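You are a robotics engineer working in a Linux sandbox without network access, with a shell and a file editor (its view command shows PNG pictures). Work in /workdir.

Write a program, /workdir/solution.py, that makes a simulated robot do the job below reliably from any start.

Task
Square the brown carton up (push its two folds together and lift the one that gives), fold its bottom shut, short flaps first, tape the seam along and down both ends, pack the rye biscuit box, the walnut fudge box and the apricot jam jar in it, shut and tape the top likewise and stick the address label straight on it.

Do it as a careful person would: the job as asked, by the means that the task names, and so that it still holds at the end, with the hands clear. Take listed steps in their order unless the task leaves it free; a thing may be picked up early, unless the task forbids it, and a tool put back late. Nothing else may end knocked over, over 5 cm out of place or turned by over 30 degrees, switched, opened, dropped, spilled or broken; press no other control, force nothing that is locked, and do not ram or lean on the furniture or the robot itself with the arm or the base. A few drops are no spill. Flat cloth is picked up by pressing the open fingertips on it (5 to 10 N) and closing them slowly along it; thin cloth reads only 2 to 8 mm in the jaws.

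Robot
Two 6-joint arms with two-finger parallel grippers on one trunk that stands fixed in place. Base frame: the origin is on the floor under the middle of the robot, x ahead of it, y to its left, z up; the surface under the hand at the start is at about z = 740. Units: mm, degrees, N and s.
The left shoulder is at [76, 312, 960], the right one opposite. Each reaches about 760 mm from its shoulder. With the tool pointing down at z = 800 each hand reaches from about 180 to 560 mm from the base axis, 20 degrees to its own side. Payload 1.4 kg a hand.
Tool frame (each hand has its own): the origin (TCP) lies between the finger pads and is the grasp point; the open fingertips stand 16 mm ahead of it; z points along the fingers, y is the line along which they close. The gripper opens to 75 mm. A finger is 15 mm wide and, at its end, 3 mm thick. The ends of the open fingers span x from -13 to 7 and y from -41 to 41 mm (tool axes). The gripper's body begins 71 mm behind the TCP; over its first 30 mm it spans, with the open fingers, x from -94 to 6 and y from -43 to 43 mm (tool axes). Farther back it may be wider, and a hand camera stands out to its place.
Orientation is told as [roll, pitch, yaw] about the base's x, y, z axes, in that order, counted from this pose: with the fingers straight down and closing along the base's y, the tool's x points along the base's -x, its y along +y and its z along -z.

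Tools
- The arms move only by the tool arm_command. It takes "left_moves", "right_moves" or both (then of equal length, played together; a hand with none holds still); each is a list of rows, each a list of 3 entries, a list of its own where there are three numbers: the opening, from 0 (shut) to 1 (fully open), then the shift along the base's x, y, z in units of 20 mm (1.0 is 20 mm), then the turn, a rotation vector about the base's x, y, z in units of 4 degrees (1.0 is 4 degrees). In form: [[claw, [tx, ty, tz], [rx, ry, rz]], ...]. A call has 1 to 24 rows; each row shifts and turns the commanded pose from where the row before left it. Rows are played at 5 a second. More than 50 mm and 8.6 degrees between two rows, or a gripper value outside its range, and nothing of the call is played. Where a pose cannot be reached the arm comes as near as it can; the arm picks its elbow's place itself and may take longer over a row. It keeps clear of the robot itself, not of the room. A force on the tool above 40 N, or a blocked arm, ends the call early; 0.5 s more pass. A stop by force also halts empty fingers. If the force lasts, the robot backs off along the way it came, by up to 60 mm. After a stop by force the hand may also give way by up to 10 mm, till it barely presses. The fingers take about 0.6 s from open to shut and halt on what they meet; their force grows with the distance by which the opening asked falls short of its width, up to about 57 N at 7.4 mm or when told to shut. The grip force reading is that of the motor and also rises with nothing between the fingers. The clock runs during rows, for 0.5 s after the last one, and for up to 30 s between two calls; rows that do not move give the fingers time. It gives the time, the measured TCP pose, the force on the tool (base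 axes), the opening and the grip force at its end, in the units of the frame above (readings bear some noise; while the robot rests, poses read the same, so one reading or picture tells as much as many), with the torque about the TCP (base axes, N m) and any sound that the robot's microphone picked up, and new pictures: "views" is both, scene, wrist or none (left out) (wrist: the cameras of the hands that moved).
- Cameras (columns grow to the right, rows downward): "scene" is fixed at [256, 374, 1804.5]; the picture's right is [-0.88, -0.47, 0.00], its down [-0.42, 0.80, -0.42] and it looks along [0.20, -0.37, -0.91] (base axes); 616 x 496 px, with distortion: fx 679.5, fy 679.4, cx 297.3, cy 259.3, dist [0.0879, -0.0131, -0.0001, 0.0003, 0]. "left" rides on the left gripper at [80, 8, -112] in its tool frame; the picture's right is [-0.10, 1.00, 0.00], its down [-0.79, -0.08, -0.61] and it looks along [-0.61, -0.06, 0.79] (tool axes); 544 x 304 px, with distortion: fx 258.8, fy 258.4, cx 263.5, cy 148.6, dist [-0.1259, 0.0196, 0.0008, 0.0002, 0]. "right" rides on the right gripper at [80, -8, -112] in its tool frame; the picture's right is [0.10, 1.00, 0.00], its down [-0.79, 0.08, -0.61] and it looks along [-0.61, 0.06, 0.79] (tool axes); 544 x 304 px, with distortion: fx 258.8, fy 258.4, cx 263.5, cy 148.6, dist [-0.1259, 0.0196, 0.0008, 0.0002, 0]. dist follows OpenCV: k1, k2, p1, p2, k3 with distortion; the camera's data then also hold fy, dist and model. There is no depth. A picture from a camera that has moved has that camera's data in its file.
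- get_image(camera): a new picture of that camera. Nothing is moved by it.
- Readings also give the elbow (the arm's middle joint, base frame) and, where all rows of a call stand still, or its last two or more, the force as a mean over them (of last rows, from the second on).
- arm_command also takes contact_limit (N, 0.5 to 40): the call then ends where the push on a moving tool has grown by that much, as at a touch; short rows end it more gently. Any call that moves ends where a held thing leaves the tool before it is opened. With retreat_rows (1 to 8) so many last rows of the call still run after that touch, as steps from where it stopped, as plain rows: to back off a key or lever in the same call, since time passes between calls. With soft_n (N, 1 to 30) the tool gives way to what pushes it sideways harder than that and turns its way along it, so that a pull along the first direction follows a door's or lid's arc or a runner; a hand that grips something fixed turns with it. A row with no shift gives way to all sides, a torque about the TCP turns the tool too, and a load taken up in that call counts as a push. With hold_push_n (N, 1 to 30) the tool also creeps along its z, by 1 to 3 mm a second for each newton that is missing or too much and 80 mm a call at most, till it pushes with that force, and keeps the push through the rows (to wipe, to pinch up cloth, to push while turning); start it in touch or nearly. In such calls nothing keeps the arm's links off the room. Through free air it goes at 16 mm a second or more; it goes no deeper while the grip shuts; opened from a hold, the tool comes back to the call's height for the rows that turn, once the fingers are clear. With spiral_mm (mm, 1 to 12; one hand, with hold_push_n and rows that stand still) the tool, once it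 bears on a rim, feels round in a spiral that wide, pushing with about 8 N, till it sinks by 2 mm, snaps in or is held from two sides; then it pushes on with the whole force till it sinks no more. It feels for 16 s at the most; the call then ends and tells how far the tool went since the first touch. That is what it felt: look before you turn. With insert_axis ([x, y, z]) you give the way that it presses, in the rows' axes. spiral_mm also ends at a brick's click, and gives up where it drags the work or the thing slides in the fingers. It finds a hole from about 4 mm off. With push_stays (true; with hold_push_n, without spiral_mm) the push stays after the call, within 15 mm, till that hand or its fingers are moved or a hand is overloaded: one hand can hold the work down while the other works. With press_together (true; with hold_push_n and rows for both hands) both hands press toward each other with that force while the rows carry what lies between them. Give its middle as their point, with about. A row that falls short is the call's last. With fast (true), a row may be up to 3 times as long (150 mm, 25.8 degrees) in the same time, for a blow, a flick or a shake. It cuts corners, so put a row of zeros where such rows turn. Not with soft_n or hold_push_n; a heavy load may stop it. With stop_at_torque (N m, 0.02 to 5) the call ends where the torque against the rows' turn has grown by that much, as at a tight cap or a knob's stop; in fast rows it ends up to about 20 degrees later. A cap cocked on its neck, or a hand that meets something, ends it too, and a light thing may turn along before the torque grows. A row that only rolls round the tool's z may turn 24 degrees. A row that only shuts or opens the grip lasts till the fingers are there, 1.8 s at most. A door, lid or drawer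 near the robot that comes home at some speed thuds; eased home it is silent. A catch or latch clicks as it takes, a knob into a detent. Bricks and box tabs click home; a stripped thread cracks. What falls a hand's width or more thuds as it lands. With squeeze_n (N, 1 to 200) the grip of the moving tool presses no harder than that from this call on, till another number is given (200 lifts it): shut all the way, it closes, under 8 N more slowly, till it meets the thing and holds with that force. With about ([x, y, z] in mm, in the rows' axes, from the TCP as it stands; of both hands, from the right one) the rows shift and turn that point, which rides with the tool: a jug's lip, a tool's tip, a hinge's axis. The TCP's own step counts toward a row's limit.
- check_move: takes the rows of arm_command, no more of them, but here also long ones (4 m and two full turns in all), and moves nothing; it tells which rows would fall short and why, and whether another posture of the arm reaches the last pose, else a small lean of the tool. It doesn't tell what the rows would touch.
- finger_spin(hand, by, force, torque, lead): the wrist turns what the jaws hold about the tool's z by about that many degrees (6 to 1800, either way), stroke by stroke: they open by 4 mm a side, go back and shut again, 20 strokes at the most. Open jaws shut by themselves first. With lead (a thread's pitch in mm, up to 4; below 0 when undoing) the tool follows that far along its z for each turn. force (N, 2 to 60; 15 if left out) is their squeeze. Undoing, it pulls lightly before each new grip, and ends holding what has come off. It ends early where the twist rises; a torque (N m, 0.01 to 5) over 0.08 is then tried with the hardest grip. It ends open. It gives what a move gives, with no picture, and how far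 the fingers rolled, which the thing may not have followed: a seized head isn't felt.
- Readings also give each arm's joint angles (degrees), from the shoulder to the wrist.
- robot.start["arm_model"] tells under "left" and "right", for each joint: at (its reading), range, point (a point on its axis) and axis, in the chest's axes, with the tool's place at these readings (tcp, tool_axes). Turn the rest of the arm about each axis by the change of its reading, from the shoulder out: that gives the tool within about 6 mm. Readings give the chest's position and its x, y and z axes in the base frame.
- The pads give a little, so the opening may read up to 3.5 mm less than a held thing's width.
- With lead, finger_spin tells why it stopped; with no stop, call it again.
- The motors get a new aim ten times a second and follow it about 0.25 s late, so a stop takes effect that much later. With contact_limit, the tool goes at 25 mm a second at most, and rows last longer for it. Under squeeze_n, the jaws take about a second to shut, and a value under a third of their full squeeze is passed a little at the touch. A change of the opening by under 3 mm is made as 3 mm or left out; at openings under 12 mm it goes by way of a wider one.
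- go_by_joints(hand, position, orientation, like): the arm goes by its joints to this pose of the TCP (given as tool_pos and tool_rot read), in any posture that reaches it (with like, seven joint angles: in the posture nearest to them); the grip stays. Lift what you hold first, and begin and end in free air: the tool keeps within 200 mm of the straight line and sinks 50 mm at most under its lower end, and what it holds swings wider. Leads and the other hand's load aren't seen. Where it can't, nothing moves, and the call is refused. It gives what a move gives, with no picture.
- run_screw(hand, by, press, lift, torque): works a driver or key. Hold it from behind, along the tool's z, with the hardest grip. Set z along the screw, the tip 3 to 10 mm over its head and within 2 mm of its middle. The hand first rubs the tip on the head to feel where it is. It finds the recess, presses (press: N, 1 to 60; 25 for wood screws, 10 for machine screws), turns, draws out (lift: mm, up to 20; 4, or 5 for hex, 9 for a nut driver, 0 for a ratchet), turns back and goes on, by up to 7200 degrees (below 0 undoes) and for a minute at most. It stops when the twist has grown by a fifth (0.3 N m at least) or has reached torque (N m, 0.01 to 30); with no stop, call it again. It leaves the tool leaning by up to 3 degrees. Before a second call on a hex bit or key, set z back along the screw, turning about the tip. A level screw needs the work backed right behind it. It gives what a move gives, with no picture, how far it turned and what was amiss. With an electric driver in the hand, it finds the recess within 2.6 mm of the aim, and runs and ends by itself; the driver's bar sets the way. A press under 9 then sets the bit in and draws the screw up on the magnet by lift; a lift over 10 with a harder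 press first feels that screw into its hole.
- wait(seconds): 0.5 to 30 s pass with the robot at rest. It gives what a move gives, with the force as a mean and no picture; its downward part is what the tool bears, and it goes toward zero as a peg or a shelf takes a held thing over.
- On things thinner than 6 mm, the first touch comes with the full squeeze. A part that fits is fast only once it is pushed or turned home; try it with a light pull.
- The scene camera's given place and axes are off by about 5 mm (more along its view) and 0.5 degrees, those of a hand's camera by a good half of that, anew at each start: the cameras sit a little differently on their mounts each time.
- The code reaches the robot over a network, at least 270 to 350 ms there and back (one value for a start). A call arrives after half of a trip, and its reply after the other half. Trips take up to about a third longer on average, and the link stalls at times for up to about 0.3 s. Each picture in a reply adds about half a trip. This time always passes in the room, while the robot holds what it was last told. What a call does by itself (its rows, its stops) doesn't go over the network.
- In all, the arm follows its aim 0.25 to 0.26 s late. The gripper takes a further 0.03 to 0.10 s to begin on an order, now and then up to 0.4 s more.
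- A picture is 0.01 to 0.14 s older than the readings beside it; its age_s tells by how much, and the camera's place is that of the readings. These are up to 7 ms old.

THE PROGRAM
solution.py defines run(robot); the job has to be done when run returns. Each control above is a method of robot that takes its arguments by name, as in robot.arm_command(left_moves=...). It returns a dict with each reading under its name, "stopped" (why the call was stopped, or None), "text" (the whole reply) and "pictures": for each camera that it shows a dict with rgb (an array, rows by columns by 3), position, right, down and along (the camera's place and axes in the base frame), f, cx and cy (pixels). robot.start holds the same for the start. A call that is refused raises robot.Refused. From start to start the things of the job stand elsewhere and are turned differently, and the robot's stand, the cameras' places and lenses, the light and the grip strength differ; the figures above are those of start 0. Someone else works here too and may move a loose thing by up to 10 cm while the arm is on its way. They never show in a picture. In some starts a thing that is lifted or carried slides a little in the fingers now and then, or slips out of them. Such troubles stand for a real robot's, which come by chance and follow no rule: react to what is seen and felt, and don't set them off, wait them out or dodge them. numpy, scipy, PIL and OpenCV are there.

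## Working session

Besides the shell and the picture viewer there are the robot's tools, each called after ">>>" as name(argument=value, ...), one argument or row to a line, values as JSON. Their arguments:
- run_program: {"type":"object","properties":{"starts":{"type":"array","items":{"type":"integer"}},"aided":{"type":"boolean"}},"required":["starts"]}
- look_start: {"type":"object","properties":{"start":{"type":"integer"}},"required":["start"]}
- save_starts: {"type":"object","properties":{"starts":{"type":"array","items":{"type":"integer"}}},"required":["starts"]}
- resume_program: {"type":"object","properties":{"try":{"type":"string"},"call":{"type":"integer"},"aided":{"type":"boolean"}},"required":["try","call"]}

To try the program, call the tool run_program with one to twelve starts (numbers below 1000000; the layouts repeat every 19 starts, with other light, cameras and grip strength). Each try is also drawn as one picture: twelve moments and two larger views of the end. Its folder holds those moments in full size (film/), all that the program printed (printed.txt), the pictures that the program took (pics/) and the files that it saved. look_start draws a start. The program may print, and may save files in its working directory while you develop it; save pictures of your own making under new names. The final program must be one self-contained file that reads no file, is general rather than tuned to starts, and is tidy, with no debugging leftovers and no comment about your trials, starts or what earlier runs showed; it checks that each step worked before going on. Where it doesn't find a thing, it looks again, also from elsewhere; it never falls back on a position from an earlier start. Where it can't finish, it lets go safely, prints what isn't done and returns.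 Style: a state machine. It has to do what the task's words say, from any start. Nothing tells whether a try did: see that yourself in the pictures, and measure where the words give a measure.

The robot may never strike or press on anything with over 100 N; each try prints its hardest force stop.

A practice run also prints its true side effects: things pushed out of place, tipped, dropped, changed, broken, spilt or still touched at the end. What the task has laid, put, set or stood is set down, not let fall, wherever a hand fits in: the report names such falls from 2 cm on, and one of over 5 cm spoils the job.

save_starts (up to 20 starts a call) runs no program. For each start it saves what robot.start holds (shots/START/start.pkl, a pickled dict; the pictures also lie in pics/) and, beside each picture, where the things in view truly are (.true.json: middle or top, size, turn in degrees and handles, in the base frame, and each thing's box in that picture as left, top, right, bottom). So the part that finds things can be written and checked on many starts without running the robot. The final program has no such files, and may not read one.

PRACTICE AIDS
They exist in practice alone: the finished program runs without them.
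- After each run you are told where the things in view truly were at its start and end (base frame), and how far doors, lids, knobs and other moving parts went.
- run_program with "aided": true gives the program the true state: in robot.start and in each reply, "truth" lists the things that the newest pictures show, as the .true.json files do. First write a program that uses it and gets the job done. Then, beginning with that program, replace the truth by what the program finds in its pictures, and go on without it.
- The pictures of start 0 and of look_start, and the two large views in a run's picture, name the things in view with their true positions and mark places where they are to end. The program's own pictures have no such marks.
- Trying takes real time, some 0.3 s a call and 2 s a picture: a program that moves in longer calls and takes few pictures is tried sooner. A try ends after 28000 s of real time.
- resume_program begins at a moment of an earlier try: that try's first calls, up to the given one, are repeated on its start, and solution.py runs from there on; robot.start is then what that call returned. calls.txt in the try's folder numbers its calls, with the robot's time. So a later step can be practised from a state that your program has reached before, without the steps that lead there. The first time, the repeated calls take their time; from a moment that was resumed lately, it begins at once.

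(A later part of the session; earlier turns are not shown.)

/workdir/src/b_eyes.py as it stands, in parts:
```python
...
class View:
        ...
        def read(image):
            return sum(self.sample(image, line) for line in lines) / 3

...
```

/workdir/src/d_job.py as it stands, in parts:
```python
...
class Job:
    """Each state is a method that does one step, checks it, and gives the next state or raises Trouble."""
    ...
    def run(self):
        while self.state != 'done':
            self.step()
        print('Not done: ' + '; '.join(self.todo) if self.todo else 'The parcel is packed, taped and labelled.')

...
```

```bash
cd /workdir; cat > dev/build.sh <<'EOF'
cd /workdir; cat src/a_arms.py src/b_eyes.py src/c_poses.py src/d_job.py > v/final.py; printf '\n\ndef run(robot):\n    Job(robot).run()\n' >> v/final.py
python -m pyflakes v/final.py 2>&1 | head -20
EOF
bash dev/build.sh; awk 'length>120' v/final.py | wc -l; awk 'length>130' v/final.py | wc -l; wc -l v/final.py; python - <<'EOF'
import re,ast
s=open('/workdir/v/final.py').read()
t=ast.parse(s)
names=[n.name for n in ast.walk(t) if isinstance(n,(ast.FunctionDef,ast.ClassDef))]
names+=[x.id for n in t.body if isinstance(n,ast.Assign) for tt in n.targets for x in ast.walk(tt) if isinstance(x,ast.Name)]
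print([n for n in set(names) if len(re.findall(r'\b'+n+r'\b',s))<2])
print([m.start() and s[:m.start()].count('\n') for m in re.finditer(r'\n\n\n\n',s)])
EOF
grep -n "FOLDED\|def look_for\|was=None" v/final.py | cut -c1-120
```

```text
python3.13: No module named pyflakes
24
2
2576 v/final.py
['__getitem__']
[810, 1034]
143:FOLDED = 158  # with it above this, the hand comes near its own shoulder
435:        high[2] = max(FOLDED, *ends[:, 2])
815:def search(view, name, covers=(), was=None):
1512:    def look_for(self, name):
```

```bash
cd /workdir; ls; ls dev src; wc -l src/* v/final.py; cat dev/build.sh; awk 'length>120{print FILENAME": "FNR": "length}' src/*.py
```

```text
dev
pics
runs
shots
solution.py
src
st
start0
v
dev:
__pycache__
bench.py
build.sh
cal1.py
cal2.py
cal3.py
cam.py
camerr.py
col.py
colr.py
crop.py
dr.sh
dry.py
e.py
ed.py
fake.py
film.py
fitk.py
flap.py
fold.py
gs.py
gun.py
harness.py
kin.py
lay.pkl
lay.py
layouts.py
lib.py
mklay.py
p.py
pinch.py
plan.py
probe.py
res.sh
ro.py
see.py
sheet.py
sq.py
sq2.py
srch.py
stub.py
t.py
t1.py
tab.py
tab2.py
turn.py
vw.py
x1.py
x2.py
x3.py
x4.py
x_fold.py
y1.py
y10.py
y11.py
y12.py
y13.py
y14.py
y2.py
y3.py
y4.py
y5.py
y6.py
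y7.py
y8.py
y9.py
z.py

src:
a_arms.py
b_eyes.py
c_poses.py
d_job.py
   488 src/a_arms.py
   549 src/b_eyes.py
   299 src/c_poses.py
  1236 src/d_job.py
  2576 v/final.py
  5148 total
cd /workdir; cat src/a_arms.py src/b_eyes.py src/c_poses.py src/d_job.py > v/final.py; printf '\n\ndef run(robot):\n    Job(robot).run()\n' >> v/final.py
python -m pyflakes v/final.py 2>&1 | head -20
src/c_poses.py: 57: 122
src/c_poses.py: 235: 125
src/d_job.py: 12: 126
src/d_job.py: 24: 125
src/d_job.py: 33: 129
src/d_job.py: 39: 123
src/d_job.py: 40: 121
src/d_job.py: 128: 124
src/d_job.py: 251: 124
src/d_job.py: 450: 128
src/d_job.py: 464: 137
src/d_job.py: 484: 123
src/d_job.py: 539: 121
src/d_job.py: 623: 124
src/d_job.py: 677: 122
src/d_job.py: 679: 128
src/d_job.py: 722: 125
src/d_job.py: 737: 122
src/d_job.py: 844: 129
src/d_job.py: 1122: 132
src/d_job.py: 1136: 125
src/d_job.py: 1143: 123
src/d_job.py: 1197: 127
src/d_job.py: 1208: 122
```

```bash
cd /workdir; python - <<'E'
import re
for f in ['a_arms','b_eyes','c_poses','d_job']:
    p='src/%s.py'%f; s=open(p).read()
    s=re.sub(r'\n{4,}','\n\n\n',s)
    print(f, repr(s[:30]), repr(s[-30:]))
    open(p,'w').write(s)
E
cat > dev/build.sh <<'E'
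cd /workdir
python - <<'P'
import re
s = '\n\n\n'.join(open('src/%s.py' % f).read().strip('\n') for f in ['a_arms', 'b_eyes', 'c_poses', 'd_job'])
s += '\n\n\ndef run(robot):\n    Job(robot).run()\n'
open('v/final.py', 'w').write(re.sub(r'\n{4,}', '\n\n\n', s))
P
python -m py_compile v/final.py && wc -l v/final.py
E
bash dev/build.sh; cp solution.py dev/stub_aided.py; cp v/final.py solution.py; head -40 solution.py; grep -n "open(\|pickle\|truth" solution.py | head
```

```text
a_arms '"""Square a carton up, shut an' 'elf.correct(hand, pose, .9)\n\n\n'
b_eyes '# ----------------------------' 'lf[hand] for hand in HANDS}\n\n\n'
c_poses '\n\n# --------------------------' ', self.from_near(dip, -tilt))\n'
d_job '\n\n# --------------------------' "*HANDS)\n        return 'done'\n"
2573 v/final.py
"""Square a carton up, shut and tape it, pack it and label it, with two arms.

Lengths are in mm, angles in degrees, forces in N. The parts, in order: geometry,
the arms, the cameras, what is known of the room, and the job as a state machine.
"""
import re
from collections import Counter, namedtuple
from contextlib import contextmanager, suppress
from itertools import product

import cv2
import numpy as np
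from scipy.ndimage import gaussian_filter1d
from scipy.sparse.csgraph import dijkstra
from scipy.spatial.transform import Rotation


class Trouble(Exception):
    """A step did not work."""


class Blocked(Trouble):
    """An arm met something."""


# ---------------------------------------------------------------- geometry

X, Y, Z = np.eye(3)
DOWN = np.diag([-1., 1., -1.])
TABLE = 740.

# aim: where the tool is to be once the joints have given way, if that is not p.
Pose = namedtuple('Pose', 'p R grip aim', defaults=(None, None, None))
Block = namedtuple('Block', 'mid axes half stuff')


def vec(*values):
    return np.array(values, float)
```

>>> run_program(
  starts=[115,116,117,118,119,120,121,122,123,124],
)

```text
start 115: the program ran to its end; ended at 1379 s after 556 calls; force stops 0; side effects: none; picture: runs/142_start115/film.png
truly, at the start (base frame, mm): rye biscuit box middle [361.0, 370.0, 760.0], turned 61.0 degrees; brown carton inside top [299.0, 126.0, 818.0], turned -119.0 degrees; walnut fudge box middle [221.0, 379.0, 758.0], turned -113.0 degrees; apricot jam jar middle [464.0, 309.0, 765.0], turned -80.0 degrees; address label middle [389.0, -215.0, 815.0], turned -92.0 degrees; brown carton back wall middle [267.0, -28.0, 751.0], turned to 178.0 degrees (shut 90.0, open 0.0); brown carton back bottom flap middle [188.0, 16.0, 751.0], turned to 0.0 degrees (shut 90.0, open 0.0); brown carton back top flap middle [347.0, -72.0, 751.0], turned to 0.0 degrees (shut 90.0, open 0.0); brown carton left wall middle [353.0, 125.0, 748.0], turned to 2.0 degrees (shut 90.0, open 0.0); brown carton front bottom flap middle [261.0, 147.0, 742.0], turned to 0.0 degrees (shut 90.0, open 0.0); brown carton left bottom flap middle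 [276.0, 167.0, 748.0], turned to 0.0 degrees (shut 90.0, open 0.0); brown carton front top flap middle [420.0, 59.0, 742.0], turned to 0.0 degrees (shut 90.0, open 0.0); brown carton left top flap middle [429.0, 82.0, 748.0], turned to 0.0 degrees (shut 90.0, open 0.0); label feeder middle [419.0, -216.0, 777.0], turned -92.0 degrees; parcel leaflet middle [653.0, 90.0, 873.0], turned -90.0 degrees
truly, at the end (base frame, mm): brown carton middle [369.0, -51.0, 795.0], turned 140.0 degrees; address label middle [396.0, -25.0, 850.0], turned -131.0 degrees; red tape gun middle [324.0, -387.0, 769.0], turned -1.0 degrees; label feeder middle [419.0, -216.0, 777.0], turned -92.0 degrees
truly, parts that move: brown carton back wall turns from 90 (shut) to 0 (open) degrees: 178 at the start, 45 to 178 on the way, 90.4 at the end; brown carton back bottom flap turns from 90 (shut) to 0 (open) degrees: 0 at the start, -28.8 to 90.9 on the way, 90 at the end; brown carton back top flap turns from 90 (shut) to 0 (open) degrees: 0 at the start, -10 to 90.9 on the way, 90.1 at the end; brown carton left wall turns from 90 (shut) to 0 (open) degrees: 2 at the start, 2 to 135 on the way, 89.6 at the end; brown carton front bottom flap turns from 90 (shut) to 0 (open) degrees: 0 at the start, -23.3 to 90.4 on the way, 90 at the end; brown carton left bottom flap turns from 90 (shut) to 0 (open) degrees: 0 at the start, 0 to 113.2 on the way, 89.7 at the end; brown carton front top flap turns from 90 (shut) to 0 (open) degrees: 0 at the start, -10.6 to 90.4 on the way, 90.1 at the end; brown carton left top flap turns from 90 (shut) to 0 (open) degrees: 0 at the start, -3 to 98.5 on the way, 89.8 at the end
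The parcel is packed, taped and labelled.

start 116: the program ran to its end; ended at 1282 s after 516 calls; force stops 0; side effects: none; picture: runs/142_start116/film.png
truly, at the start (base frame, mm): brown carton middle [382.0, 147.0, 742.0], turned -86.0 degrees; rye biscuit box middle [450.0, 390.0, 760.0], turned -90.0 degrees; brown carton inside top [335.0, 144.0, 818.0], turned -86.0 degrees; walnut fudge box middle [356.0, 426.0, 758.0], turned 100.0 degrees; apricot jam jar middle [545.0, 380.0, 765.0], turned -90.0 degrees; address label middle [535.0, -170.0, 815.0], turned -90.0 degrees; brown carton back bottom flap middle [301.0, -8.0, 751.0], turned to 0.0 degrees (shut 90.0, open 0.0); brown carton back wall middle [392.0, -2.0, 751.0], turned to 178.0 degrees (shut 90.0, open 0.0); brown carton left bottom flap middle [293.0, 167.0, 748.0], turned to 0.0 degrees (shut 90.0, open 0.0); brown carton front bottom flap middle [291.0, 141.0, 742.0], turned to 0.0 degrees (shut 90.0, open 0.0); brown carton left wall middle [380.0, 172.0, 748.0], turned to 2.0 degrees (shut 90.0, open 0.0); brown carton back top flap middle [483.0, 4.0, 751.0], turned to 0.0 degrees (shut 90.0, open 0.0); brown carton left top flap middle [468.0, 178.0, 748.0], turned to 0.0 degrees (shut 90.0, open 0.0); brown carton front top flap middle [473.0, 153.0, 742.0], turned to 0.0 degrees (shut 90.0, open 0.0); label feeder middle [565.0, -170.0, 777.0], turned -90.0 degrees; red tape gun middle [436.0, -305.0, 769.0], turned 0.0 degrees
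truly, at the end (base frame, mm): brown carton middle [404.0, -46.0, 795.0], turned 147.0 degrees; address label middle [425.0, -17.0, 850.0], turned -123.0 degrees; red tape gun middle [437.0, -306.0, 769.0], turned 1.0 degrees
truly, parts that move: brown carton back bottom flap turns from 90 (shut) to 0 (open) degrees: 0 at the start, -35.5 to 90.9 on the way, 90 at the end; brown carton back wall turns from 90 (shut) to 0 (open) degrees: 178 at the start, 45 to 178 on the way, 90.3 at the end; brown carton left bottom flap turns from 90 (shut) to 0 (open) degrees: 0 at the start, 0 to 126.5 on the way, 89.7 at the end; brown carton front bottom flap turns from 90 (shut) to 0 (open) degrees: 0 at the start, -10.1 to 90.4 on the way, 90 at the end; brown carton left wall turns from 90 (shut) to 0 (open) degrees: 2 at the start, 2 to 135 on the way, 89.7 at the end; brown carton back top flap turns from 90 (shut) to 0 (open) degrees: 0 at the start, -11.3 to 90.9 on the way, 90 at the end; brown carton left top flap turns from 90 (shut) to 0 (open) degrees: 0 at the start, -2.1 to 101.7 on the way, 89.8 at the end; brown carton front top flap turns from 90 (shut) to 0 (open) degrees: 0 at the start, -11.8 to 90.4 on the way, 90.1 at the end
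The parcel is packed, taped and labelled.

start 117: the program ran to its end; ended at 1349 s after 558 calls; force stops 0; side effects: none; picture: runs/142_start117/film.png
truly, at the start (base frame, mm): brown carton middle [370.0, 34.0, 742.0], turned -107.0 degrees; rye biscuit box middle [405.0, 309.0, 760.0], turned -98.0 degrees; brown carton inside top [325.0, 48.0, 818.0], turned -107.0 degrees; walnut fudge box middle [267.0, 320.0, 758.0], turned -115.0 degrees; apricot jam jar middle [531.0, 243.0, 765.0], turned -63.0 degrees; address label middle [465.0, -250.0, 815.0], turned -79.0 degrees; red tape gun middle [379.0, -414.0, 769.0], turned 8.0 degrees; brown carton left bottom flap middle [294.0, 84.0, 748.0], turned to 0.0 degrees (shut 90.0, open 0.0); brown carton front bottom flap middle [283.0, 61.0, 742.0], turned to 0.0 degrees (shut 90.0, open 0.0); brown carton left wall middle [378.0, 58.0, 748.0], turned to 2.0 degrees (shut 90.0, open 0.0); label feeder middle [495.0, -244.0, 777.0], turned -79.0 degrees; brown carton right top flap middle [401.0, -160.0, 744.0], turned to -0.0 degrees (shut 90.0, open 0.0); brown carton left top flap middle [461.0, 31.0, 748.0], turned to 0.0 degrees (shut 90.0, open 0.0); brown carton right wall middle [317.0, -133.0, 744.0], turned to 2.0 degrees (shut 90.0, open 0.0); brown carton back top flap middle [412.0, -137.0, 751.0], turned to 0.0 degrees (shut 90.0, open 0.0); brown carton back wall middle [325.0, -109.0, 751.0], turned to 178.0 degrees (shut 90.0, open 0.0)
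truly, at the end (base frame, mm): brown carton middle [387.0, -34.0, 795.0], turned 147.0 degrees; address label middle [410.0, -3.0, 850.0], turned -123.0 degrees; red tape gun middle [381.0, -416.0, 769.0], turned 11.0 degrees; label feeder middle [495.0, -244.0, 777.0], turned -79.0 degrees
truly, parts that move: brown carton left bottom flap turns from 90 (shut) to 0 (open) degrees: 0 at the start, 0 to 109.9 on the way, 89.7 at the end; brown carton front bottom flap turns from 90 (shut) to 0 (open) degrees: 0 at the start, -9.6 to 90.4 on the way, 90 at the end; brown carton left wall turns from 90 (shut) to 0 (open) degrees: 2 at the start, 2 to 135 on the way, 90.4 at the end; brown carton right top flap turns from 90 (shut) to 0 (open) degrees: -0 at the start, -1.3 to 108.2 on the way, 89.8 at the end; brown carton left top flap turns from 90 (shut) to 0 (open) degrees: 0 at the start, -2 to 102.2 on the way, 89.8 at the end; brown carton right wall turns from 90 (shut) to 0 (open) degrees: 2 at the start, 2 to 135 on the way, 90.4 at the end; brown carton back top flap turns from 90 (shut) to 0 (open) degrees: 0 at the start, -9.9 to 90.9 on the way, 90.1 at the end; brown carton back wall turns from 90 (shut) to 0 (open) degrees: 178 at the start, 45 to 178 on the way, 89.6 at the end
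pick_goods: the rye biscuit box is not where it was
The parcel is packed, taped and labelled.

start 118: the program ran to its end; ended at 1359 s after 554 calls; force stops 0; side effects: none; picture: runs/142_start118/film.png
truly, at the start (base frame, mm): brown carton middle [410.0, 197.0, 742.0], turned -85.0 degrees; rye biscuit box middle [388.0, 397.0, 760.0], turned 87.0 degrees; brown carton inside top [363.0, 193.0, 818.0], turned -85.0 degrees; walnut fudge box middle [269.0, 373.0, 758.0], turned 120.0 degrees; apricot jam jar middle [472.0, 416.0, 765.0], turned -69.0 degrees; address label middle [440.0, -148.0, 815.0], turned -90.0 degrees; brown carton back bottom flap middle [332.0, 40.0, 751.0], turned to 0.0 degrees (shut 90.0, open 0.0); brown carton left bottom flap middle [321.0, 215.0, 748.0], turned to 0.0 degrees (shut 90.0, open 0.0); brown carton back wall middle [423.0, 48.0, 751.0], turned to 178.0 degrees (shut 90.0, open 0.0); brown carton left wall middle [408.0, 222.0, 748.0], turned to 2.0 degrees (shut 90.0, open 0.0); brown carton front bottom flap middle [319.0, 189.0, 742.0], turned to 0.0 degrees (shut 90.0, open 0.0); brown carton left top flap middle [495.0, 230.0, 748.0], turned to 0.0 degrees (shut 90.0, open 0.0); brown carton front top flap middle [501.0, 205.0, 742.0], turned to 0.0 degrees (shut 90.0, open 0.0); brown carton back top flap middle [514.0, 56.0, 751.0], turned to 0.0 degrees (shut 90.0, open 0.0); label feeder middle [471.0, -148.0, 777.0], turned -90.0 degrees; parcel leaflet middle [691.0, 33.0, 873.0], turned -95.0 degrees
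truly, at the end (base frame, mm): brown carton middle [393.0, -15.0, 795.0], turned 148.0 degrees; address label middle [418.0, 14.0, 850.0], turned -121.0 degrees; red tape gun middle [392.0, -345.0, 769.0], turned 15.0 degrees; label feeder middle [471.0, -148.0, 777.0], turned -90.0 degrees
truly, parts that move: brown carton back bottom flap turns from 90 (shut) to 0 (open) degrees: 0 at the start, -36.8 to 91 on the way, 90 at the end; brown carton left bottom flap turns from 90 (shut) to 0 (open) degrees: 0 at the start, 0 to 108.9 on the way, 89.7 at the end; brown carton back wall turns from 90 (shut) to 0 (open) degrees: 178 at the start, 45 to 178 on the way, 90.5 at the end; brown carton left wall turns from 90 (shut) to 0 (open) degrees: 2 at the start, 2 to 135 on the way, 89.5 at the end; brown carton front bottom flap turns from 90 (shut) to 0 (open) degrees: 0 at the start, -23.4 to 90.4 on the way, 90 at the end; brown carton left top flap turns from 90 (shut) to 0 (open) degrees: 0 at the start, -2.1 to 101.6 on the way, 89.8 at the end; brown carton front top flap turns from 90 (shut) to 0 (open) degrees: 0 at the start, -9.8 to 90.4 on the way, 90.1 at the end; brown carton back top flap turns from 90 (shut) to 0 (open) degrees: 0 at the start, -11.8 to 90.9 on the way, 90.1 at the end
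The parcel is packed, taped and labelled.

start 119: the program ran to its end; ended at 1291 s after 549 calls; force stops 0; side effects: none; picture: runs/142_start119/film.png
truly, at the start (base frame, mm): brown carton middle [350.0, 81.0, 742.0], turned -110.0 degrees; rye biscuit box middle [416.0, 293.0, 760.0], turned -73.0 degrees; brown carton inside top [306.0, 97.0, 818.0], turned -110.0 degrees; walnut fudge box middle [315.0, 315.0, 758.0], turned -76.0 degrees; apricot jam jar middle [513.0, 317.0, 765.0], turned -59.0 degrees; address label middle [439.0, -262.0, 815.0], turned -82.0 degrees; brown carton back wall middle [298.0, -60.0, 751.0], turned to 178.0 degrees (shut 90.0, open 0.0); brown carton back bottom flap middle [212.0, -28.0, 751.0], turned to 0.0 degrees (shut 90.0, open 0.0); brown carton back top flap middle [384.0, -91.0, 751.0], turned to 0.0 degrees (shut 90.0, open 0.0); brown carton front bottom flap middle [265.0, 113.0, 742.0], turned to 0.0 degrees (shut 90.0, open 0.0); brown carton left wall middle [359.0, 105.0, 748.0], turned to 2.0 degrees (shut 90.0, open 0.0); brown carton left bottom flap middle [277.0, 135.0, 748.0], turned to 0.0 degrees (shut 90.0, open 0.0); brown carton front top flap middle [436.0, 49.0, 742.0], turned to 0.0 degrees (shut 90.0, open 0.0); brown carton left top flap middle [441.0, 74.0, 748.0], turned to 0.0 degrees (shut 90.0, open 0.0); label feeder middle [469.0, -257.0, 777.0], turned -82.0 degrees; parcel leaflet middle [660.0, 48.0, 873.0], turned -91.0 degrees
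truly, at the end (base frame, mm): brown carton middle [372.0, -75.0, 795.0], turned 136.0 degrees; address label middle [400.0, -50.0, 850.0], turned -133.0 degrees; red tape gun middle [430.0, -459.0, 769.0], turned 0.0 degrees; label feeder middle [469.0, -257.0, 777.0], turned -82.0 degrees
truly, parts that move: brown carton back wall turns from 90 (shut) to 0 (open) degrees: 178 at the start, 45 to 178 on the way, 90.9 at the end; brown carton back bottom flap turns from 90 (shut) to 0 (open) degrees: 0 at the start, -31.8 to 90.9 on the way, 90 at the end; brown carton back top flap turns from 90 (shut) to 0 (open) degrees: 0 at the start, -10.3 to 90.9 on the way, 90.1 at the end; brown carton front bottom flap turns from 90 (shut) to 0 (open) degrees: 0 at the start, -8.1 to 90.4 on the way, 90 at the end; brown carton left wall turns from 90 (shut) to 0 (open) degrees: 2 at the start, 2 to 135 on the way, 89.1 at the end; brown carton left bottom flap turns from 90 (shut) to 0 (open) degrees: 0 at the start, 0 to 113.1 on the way, 89.7 at the end; brown carton front top flap turns from 90 (shut) to 0 (open) degrees: 0 at the start, -9.5 to 90.4 on the way, 90.1 at the end; brown carton left top flap turns from 90 (shut) to 0 (open) degrees: 0 at the start, -3 to 99.8 on the way, 89.8 at the end
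The parcel is packed, taped and labelled.

start 120: the program ran to its end; ended at 1400 s after 567 calls; force stops 0; side effects: none; picture: runs/142_start120/film.png
truly, at the start (base frame, mm): rye biscuit box middle [452.0, 360.0, 760.0], turned 74.0 degrees; brown carton inside top [352.0, 181.0, 818.0], turned -99.0 degrees; walnut fudge box middle [319.0, 391.0, 758.0], turned 123.0 degrees; apricot jam jar middle [542.0, 354.0, 765.0], turned -88.0 degrees; address label middle [516.0, -134.0, 815.0], turned -96.0 degrees; brown carton back bottom flap middle [284.0, 40.0, 751.0], turned to 0.0 degrees (shut 90.0, open 0.0); brown carton right bottom flap middle [284.0, 15.0, 744.0], turned to -0.0 degrees (shut 90.0, open 0.0); brown carton back wall middle [374.0, 26.0, 751.0], turned to 178.0 degrees (shut 90.0, open 0.0); brown carton right wall middle [370.0, 1.0, 744.0], turned to 2.0 degrees (shut 90.0, open 0.0); brown carton front bottom flap middle [308.0, 188.0, 742.0], turned to 0.0 degrees (shut 90.0, open 0.0); brown carton back top flap middle [464.0, 11.0, 751.0], turned to 0.0 degrees (shut 90.0, open 0.0); brown carton right top flap middle [456.0, -13.0, 744.0], turned to -0.0 degrees (shut 90.0, open 0.0); brown carton left bottom flap middle [316.0, 212.0, 748.0], turned to 0.0 degrees (shut 90.0, open 0.0); brown carton left wall middle [402.0, 198.0, 748.0], turned to 2.0 degrees (shut 90.0, open 0.0); brown carton front top flap middle [488.0, 159.0, 742.0], turned to 0.0 degrees (shut 90.0, open 0.0); brown carton left top flap middle [489.0, 184.0, 748.0], turned to 0.0 degrees (shut 90.0, open 0.0)
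truly, at the end (base frame, mm): brown carton middle [396.0, -6.0, 795.0], turned 141.0 degrees; address label middle [421.0, 25.0, 850.0], turned -128.0 degrees; red tape gun middle [428.0, -325.0, 769.0], turned 14.0 degrees; brown carton right wall middle [363.0, 119.0, 795.0], turned to 88.4 degrees (shut 90.0, open 0.0); brown carton right top flap middle [393.0, 96.0, 844.0], turned to 89.8 degrees (shut 90.0, open 0.0)
truly, parts that move: brown carton back bottom flap turns from 90 (shut) to 0 (open) degrees: 0 at the start, -33.5 to 90.8 on the way, 90 at the end; brown carton right bottom flap turns from 90 (shut) to 0 (open) degrees: -0 at the start, -1.5 to 101.3 on the way, 89.7 at the end; brown carton back wall turns from 90 (shut) to 0 (open) degrees: 178 at the start, 45 to 178 on the way, 91.6 at the end; brown carton right wall turns from 90 (shut) to 0 (open) degrees: 2 at the start, 2 to 135 on the way, 88.4 at the end; brown carton front bottom flap turns from 90 (shut) to 0 (open) degrees: 0 at the start, -24.4 to 90.4 on the way, 90 at the end; brown carton back top flap turns from 90 (shut) to 0 (open) degrees: 0 at the start, -10.6 to 90.8 on the way, 90.1 at the end; brown carton right top flap turns from 90 (shut) to 0 (open) degrees: -0 at the start, -6.5 to 113.1 on the way, 89.8 at the end; brown carton left bottom flap turns from 90 (shut) to 0 (open) degrees: 0 at the start, 0 to 121.3 on the way, 89.7 at the end
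make_room: the rye biscuit box is not where it was
The parcel is packed, taped and labelled.

start 121: the program ran to its end; ended at 1318 s after 535 calls; force stops 0; side effects: none; picture: runs/142_start121/film.png
truly, at the start (base frame, mm): brown carton middle [359.0, 25.0, 742.0], turned -90.0 degrees; rye biscuit box middle [400.0, 240.0, 760.0], turned -90.0 degrees; brown carton inside top [312.0, 25.0, 818.0], turned -90.0 degrees; walnut fudge box middle [305.0, 212.0, 758.0], turned -80.0 degrees; apricot jam jar middle [495.0, 230.0, 765.0], turned -90.0 degrees; address label middle [485.0, -320.0, 815.0], turned -90.0 degrees; brown carton back bottom flap middle [268.0, -125.0, 751.0], turned to 0.0 degrees (shut 90.0, open 0.0); brown carton back wall middle [360.0, -125.0, 751.0], turned to 178.0 degrees (shut 90.0, open 0.0); brown carton front bottom flap middle [268.0, 25.0, 742.0], turned to 0.0 degrees (shut 90.0, open 0.0); brown carton left bottom flap middle [272.0, 50.0, 748.0], turned to 0.0 degrees (shut 90.0, open 0.0); brown carton left wall middle [359.0, 50.0, 748.0], turned to 2.0 degrees (shut 90.0, open 0.0); brown carton left top flap middle [447.0, 50.0, 748.0], turned to 0.0 degrees (shut 90.0, open 0.0); brown carton back top flap middle [451.0, -125.0, 751.0], turned to 0.0 degrees (shut 90.0, open 0.0); brown carton front top flap middle [451.0, 25.0, 742.0], turned to 0.0 degrees (shut 90.0, open 0.0); label feeder middle [515.0, -320.0, 777.0], turned -90.0 degrees
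truly, at the end (base frame, mm): brown carton middle [426.0, -63.0, 795.0], turned 149.0 degrees; address label middle [446.0, -35.0, 850.0], turned -122.0 degrees; red tape gun middle [382.0, -454.0, 769.0], turned 2.0 degrees; label feeder middle [515.0, -320.0, 777.0], turned -90.0 degrees
truly, parts that move: brown carton back bottom flap turns from 90 (shut) to 0 (open) degrees: 0 at the start, -32.9 to 90.9 on the way, 90 at the end; brown carton back wall turns from 90 (shut) to 0 (open) degrees: 178 at the start, 45 to 178 on the way, 91.1 at the end; brown carton front bottom flap turns from 90 (shut) to 0 (open) degrees: 0 at the start, -9.6 to 90.3 on the way, 90 at the end; brown carton left bottom flap turns from 90 (shut) to 0 (open) degrees: 0 at the start, 0 to 120.5 on the way, 89.7 at the end; brown carton left wall turns from 90 (shut) to 0 (open) degrees: 2 at the start, 2 to 135 on the way, 88.9 at the end; brown carton left top flap turns from 90 (shut) to 0 (open) degrees: 0 at the start, -2.1 to 100.7 on the way, 89.7 at the end; brown carton back top flap turns from 90 (shut) to 0 (open) degrees: 0 at the start, -10.3 to 90.8 on the way, 89.8 at the end; brown carton front top flap turns from 90 (shut) to 0 (open) degrees: 0 at the start, -11.5 to 90.4 on the way, 89.9 at the end
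tape: the tape gun has slipped in the fingers
The parcel is packed, taped and labelled.

start 122: the program ran to its end; ended at 624 s after 223 calls; force stops 0; side effects: none; picture: runs/142_start122/film.png
truly, at the start (base frame, mm): brown carton middle [323.0, 127.0, 742.0], turned -85.0 degrees; rye biscuit box middle [366.0, 346.0, 760.0], turned 100.0 degrees; brown carton inside top [276.0, 123.0, 818.0], turned -85.0 degrees; walnut fudge box middle [228.0, 386.0, 758.0], turned -2.0 degrees; apricot jam jar middle [466.0, 367.0, 765.0], turned -105.0 degrees; address label middle [429.0, -219.0, 815.0], turned -90.0 degrees; brown carton back bottom flap middle [244.0, -30.0, 751.0], turned to 0.0 degrees (shut 90.0, open 0.0); brown carton back wall middle [335.0, -23.0, 751.0], turned to 178.0 degrees (shut 90.0, open 0.0); brown carton front bottom flap middle [232.0, 119.0, 742.0], turned to 0.0 degrees (shut 90.0, open 0.0); brown carton left bottom flap middle [234.0, 145.0, 748.0], turned to 0.0 degrees (shut 90.0, open 0.0); brown carton left wall middle [321.0, 152.0, 748.0], turned to 2.0 degrees (shut 90.0, open 0.0); brown carton back top flap middle [426.0, -15.0, 751.0], turned to 0.0 degrees (shut 90.0, open 0.0); brown carton front top flap middle [414.0, 134.0, 742.0], turned to 0.0 degrees (shut 90.0, open 0.0); brown carton left top flap middle [408.0, 159.0, 748.0], turned to 0.0 degrees (shut 90.0, open 0.0); label feeder middle [459.0, -219.0, 777.0], turned -90.0 degrees; parcel leaflet middle [639.0, 38.0, 873.0], turned -90.0 degrees
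truly, at the end (base frame, mm): brown carton middle [347.0, 137.0, 742.0], turned -97.0 degrees; rye biscuit box middle [365.0, 494.0, 760.0], turned 99.0 degrees; walnut fudge box middle [228.0, 386.0, 758.0], turned -2.0 degrees; apricot jam jar middle [494.0, 367.0, 765.0], turned -105.0 degrees; address label middle [429.0, -219.0, 815.0], turned -90.0 degrees; brown carton left bottom flap middle [272.0, 251.0, 819.0], turned to 0.0 degrees (shut 90.0, open 0.0); brown carton left wall middle [359.0, 240.0, 819.0], turned to 91.8 degrees (shut 90.0, open 0.0); brown carton left top flap middle [446.0, 229.0, 819.0], turned to 1.3 degrees (shut 90.0, open 0.0); brown carton back bottom flap middle [256.0, 153.0, 895.0], turned to 0.0 degrees (shut 90.0, open 0.0); brown carton back wall middle [347.0, 142.0, 895.0], turned to 88.2 degrees (shut 90.0, open 0.0); red tape gun middle [412.0, -379.0, 769.0], turned -1.0 degrees; brown carton front bottom flap middle [256.0, 148.0, 742.0], turned to 0.9 degrees (shut 90.0, open 0.0); brown carton back top flap middle [438.0, 130.0, 895.0], turned to 0.0 degrees (shut 90.0, open 0.0)
truly, parts that move: brown carton back bottom flap turns from 90 (shut) to 0 (open) degrees: 0 at the start, 0 to 0 on the way, 0 at the end; brown carton back wall turns from 90 (shut) to 0 (open) degrees: 178 at the start, 45 to 178 on the way, 88.2 at the end; brown carton front bottom flap turns from 90 (shut) to 0 (open) degrees: 0 at the start, 0 to 1 on the way, 0.9 at the end; brown carton left bottom flap turns from 90 (shut) to 0 (open) degrees: 0 at the start, 0 to 0 on the way, 0 at the end; brown carton left wall turns from 90 (shut) to 0 (open) degrees: 2 at the start, 2 to 135 on the way, 91.8 at the end; brown carton back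 top flap turns from 90 (shut) to 0 (open) degrees: 0 at the start, 0 to 0 on the way, 0 at the end; brown carton front top flap turns from 90 (shut) to 0 (open) degrees: 0 at the start, 0 to 0.2 on the way, 0.2 at the end; brown carton left top flap turns from 90 (shut) to 0 (open) degrees: 0 at the start, 0 to 3.8 on the way, 1.3 at the end
stand_up: the flap is not in the fingers
stand_up: the flap is not in the fingers
stand_up: the flap is not in the fingers
stand_up: the flap is not in the fingers
stand_up: the flap is not in the fingers
Not done: square the carton up; fold and tape the bottom; pack the rye biscuit box; pack the walnut fudge box; pack the apricot jam jar; fold and tape the top; put the tape gun back; stick the label on

start 123: the program ran to its end; ended at 1321 s after 555 calls; force stops 0; side effects: none; picture: runs/142_start123/film.png
truly, at the start (base frame, mm): brown carton middle [470.0, 184.0, 742.0], turned -83.0 degrees; rye biscuit box middle [464.0, 438.0, 760.0], turned -89.0 degrees; brown carton inside top [423.0, 178.0, 818.0], turned -83.0 degrees; walnut fudge box middle [321.0, 403.0, 758.0], turned 153.0 degrees; apricot jam jar middle [556.0, 411.0, 765.0], turned -73.0 degrees; address label middle [525.0, -125.0, 815.0], turned -99.0 degrees; brown carton back bottom flap middle [399.0, 24.0, 751.0], turned to 0.0 degrees (shut 90.0, open 0.0); brown carton left bottom flap middle [380.0, 198.0, 748.0], turned to 0.0 degrees (shut 90.0, open 0.0); brown carton front bottom flap middle [379.0, 172.0, 742.0], turned to 0.0 degrees (shut 90.0, open 0.0); brown carton back wall middle [489.0, 36.0, 751.0], turned to 178.0 degrees (shut 90.0, open 0.0); brown carton left wall middle [467.0, 209.0, 748.0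], turned to 2.0 degrees (shut 90.0, open 0.0); label feeder middle [556.0, -129.0, 777.0], turned -99.0 degrees; brown carton back top flap middle [580.0, 47.0, 751.0], turned to 0.0 degrees (shut 90.0, open 0.0); brown carton left top flap middle [554.0, 220.0, 748.0], turned to 0.0 degrees (shut 90.0, open 0.0); brown carton front top flap middle [561.0, 196.0, 742.0], turned to 0.0 degrees (shut 90.0, open 0.0); red tape gun middle [462.0, -321.0, 769.0], turned 9.0 degrees
truly, at the end (base frame, mm): brown carton middle [385.0, -18.0, 795.0], turned 143.0 degrees; address label middle [409.0, 10.0, 850.0], turned -127.0 degrees; red tape gun middle [462.0, -322.0, 769.0], turned 11.0 degrees
truly, parts that move: brown carton back bottom flap turns from 90 (shut) to 0 (open) degrees: 0 at the start, -36 to 91 on the way, 90 at the end; brown carton left bottom flap turns from 90 (shut) to 0 (open) degrees: 0 at the start, 0 to 104.1 on the way, 89.7 at the end; brown carton front bottom flap turns from 90 (shut) to 0 (open) degrees: 0 at the start, -23 to 90.4 on the way, 90 at the end; brown carton back wall turns from 90 (shut) to 0 (open) degrees: 178 at the start, 45 to 178 on the way, 90.8 at the end; brown carton left wall turns from 90 (shut) to 0 (open) degrees: 2 at the start, 2 to 135 on the way, 89.2 at the end; brown carton back top flap turns from 90 (shut) to 0 (open) degrees: 0 at the start, -9.8 to 90.8 on the way, 90 at the end; brown carton left top flap turns from 90 (shut) to 0 (open) degrees: 0 at the start, -4.6 to 102.3 on the way, 89.8 at the end; brown carton front top flap turns from 90 (shut) to 0 (open) degrees: 0 at the start, -10.1 to 90.4 on the way, 90.1 at the end
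The parcel is packed, taped and labelled.

start 124: the program ran to its end; ended at 1380 s after 557 calls; force stops 0; side effects: rye biscuit box was let fall 3 cm into its place; picture: runs/142_start124/film.png
truly, at the start (base frame, mm): brown carton middle [456.0, 53.0, 742.0], turned -81.0 degrees; rye biscuit box middle [533.0, 267.0, 760.0], turned 78.0 degrees; brown carton inside top [410.0, 46.0, 818.0], turned -81.0 degrees; walnut fudge box middle [399.0, 279.0, 758.0], turned 48.0 degrees; apricot jam jar middle [632.0, 267.0, 765.0], turned -95.0 degrees; address label middle [586.0, -248.0, 815.0], turned -77.0 degrees; brown carton left bottom flap middle [366.0, 65.0, 748.0], turned to 0.0 degrees (shut 90.0, open 0.0); brown carton left wall middle [452.0, 78.0, 748.0], turned to 2.0 degrees (shut 90.0, open 0.0); brown carton front bottom flap middle [366.0, 39.0, 742.0], turned to 0.0 degrees (shut 90.0, open 0.0); brown carton back bottom flap middle [389.0, -109.0, 751.0], turned to 0.0 degrees (shut 90.0, open 0.0); brown carton left top flap middle [539.0, 92.0, 748.0], turned to 0.0 degrees (shut 90.0, open 0.0); brown carton back wall middle [479.0, -95.0, 751.0], turned to 178.0 degrees (shut 90.0, open 0.0); brown carton front top flap middle [546.0, 68.0, 742.0], turned to 0.0 degrees (shut 90.0, open 0.0); brown carton back top flap middle [570.0, -81.0, 751.0], turned to 0.0 degrees (shut 90.0, open 0.0)
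truly, at the end (base frame, mm): brown carton middle [384.0, -49.0, 795.0], turned 144.0 degrees; address label middle [408.0, -19.0, 850.0], turned -126.0 degrees; red tape gun middle [459.0, -449.0, 769.0], turned 4.0 degrees
truly, parts that move: brown carton left bottom flap turns from 90 (shut) to 0 (open) degrees: 0 at the start, 0 to 106.6 on the way, 89.7 at the end; brown carton left wall turns from 90 (shut) to 0 (open) degrees: 2 at the start, 2 to 135 on the way, 89.9 at the end; brown carton front bottom flap turns from 90 (shut) to 0 (open) degrees: 0 at the start, -9 to 90.4 on the way, 90 at the end; brown carton back bottom flap turns from 90 (shut) to 0 (open) degrees: 0 at the start, -35.8 to 91.1 on the way, 90.1 at the end; brown carton left top flap turns from 90 (shut) to 0 (open) degrees: 0 at the start, -2.4 to 102 on the way, 89.8 at the end; brown carton back wall turns from 90 (shut) to 0 (open) degrees: 178 at the start, 45 to 178 on the way, 90.1 at the end; brown carton front top flap turns from 90 (shut) to 0 (open) degrees: 0 at the start, -10.9 to 90.4 on the way, 90.1 at the end; brown carton back top flap turns from 90 (shut) to 0 (open) degrees: 0 at the start, -11.9 to 91 on the way, 90.1 at the end
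The parcel is packed, taped and labelled.
```

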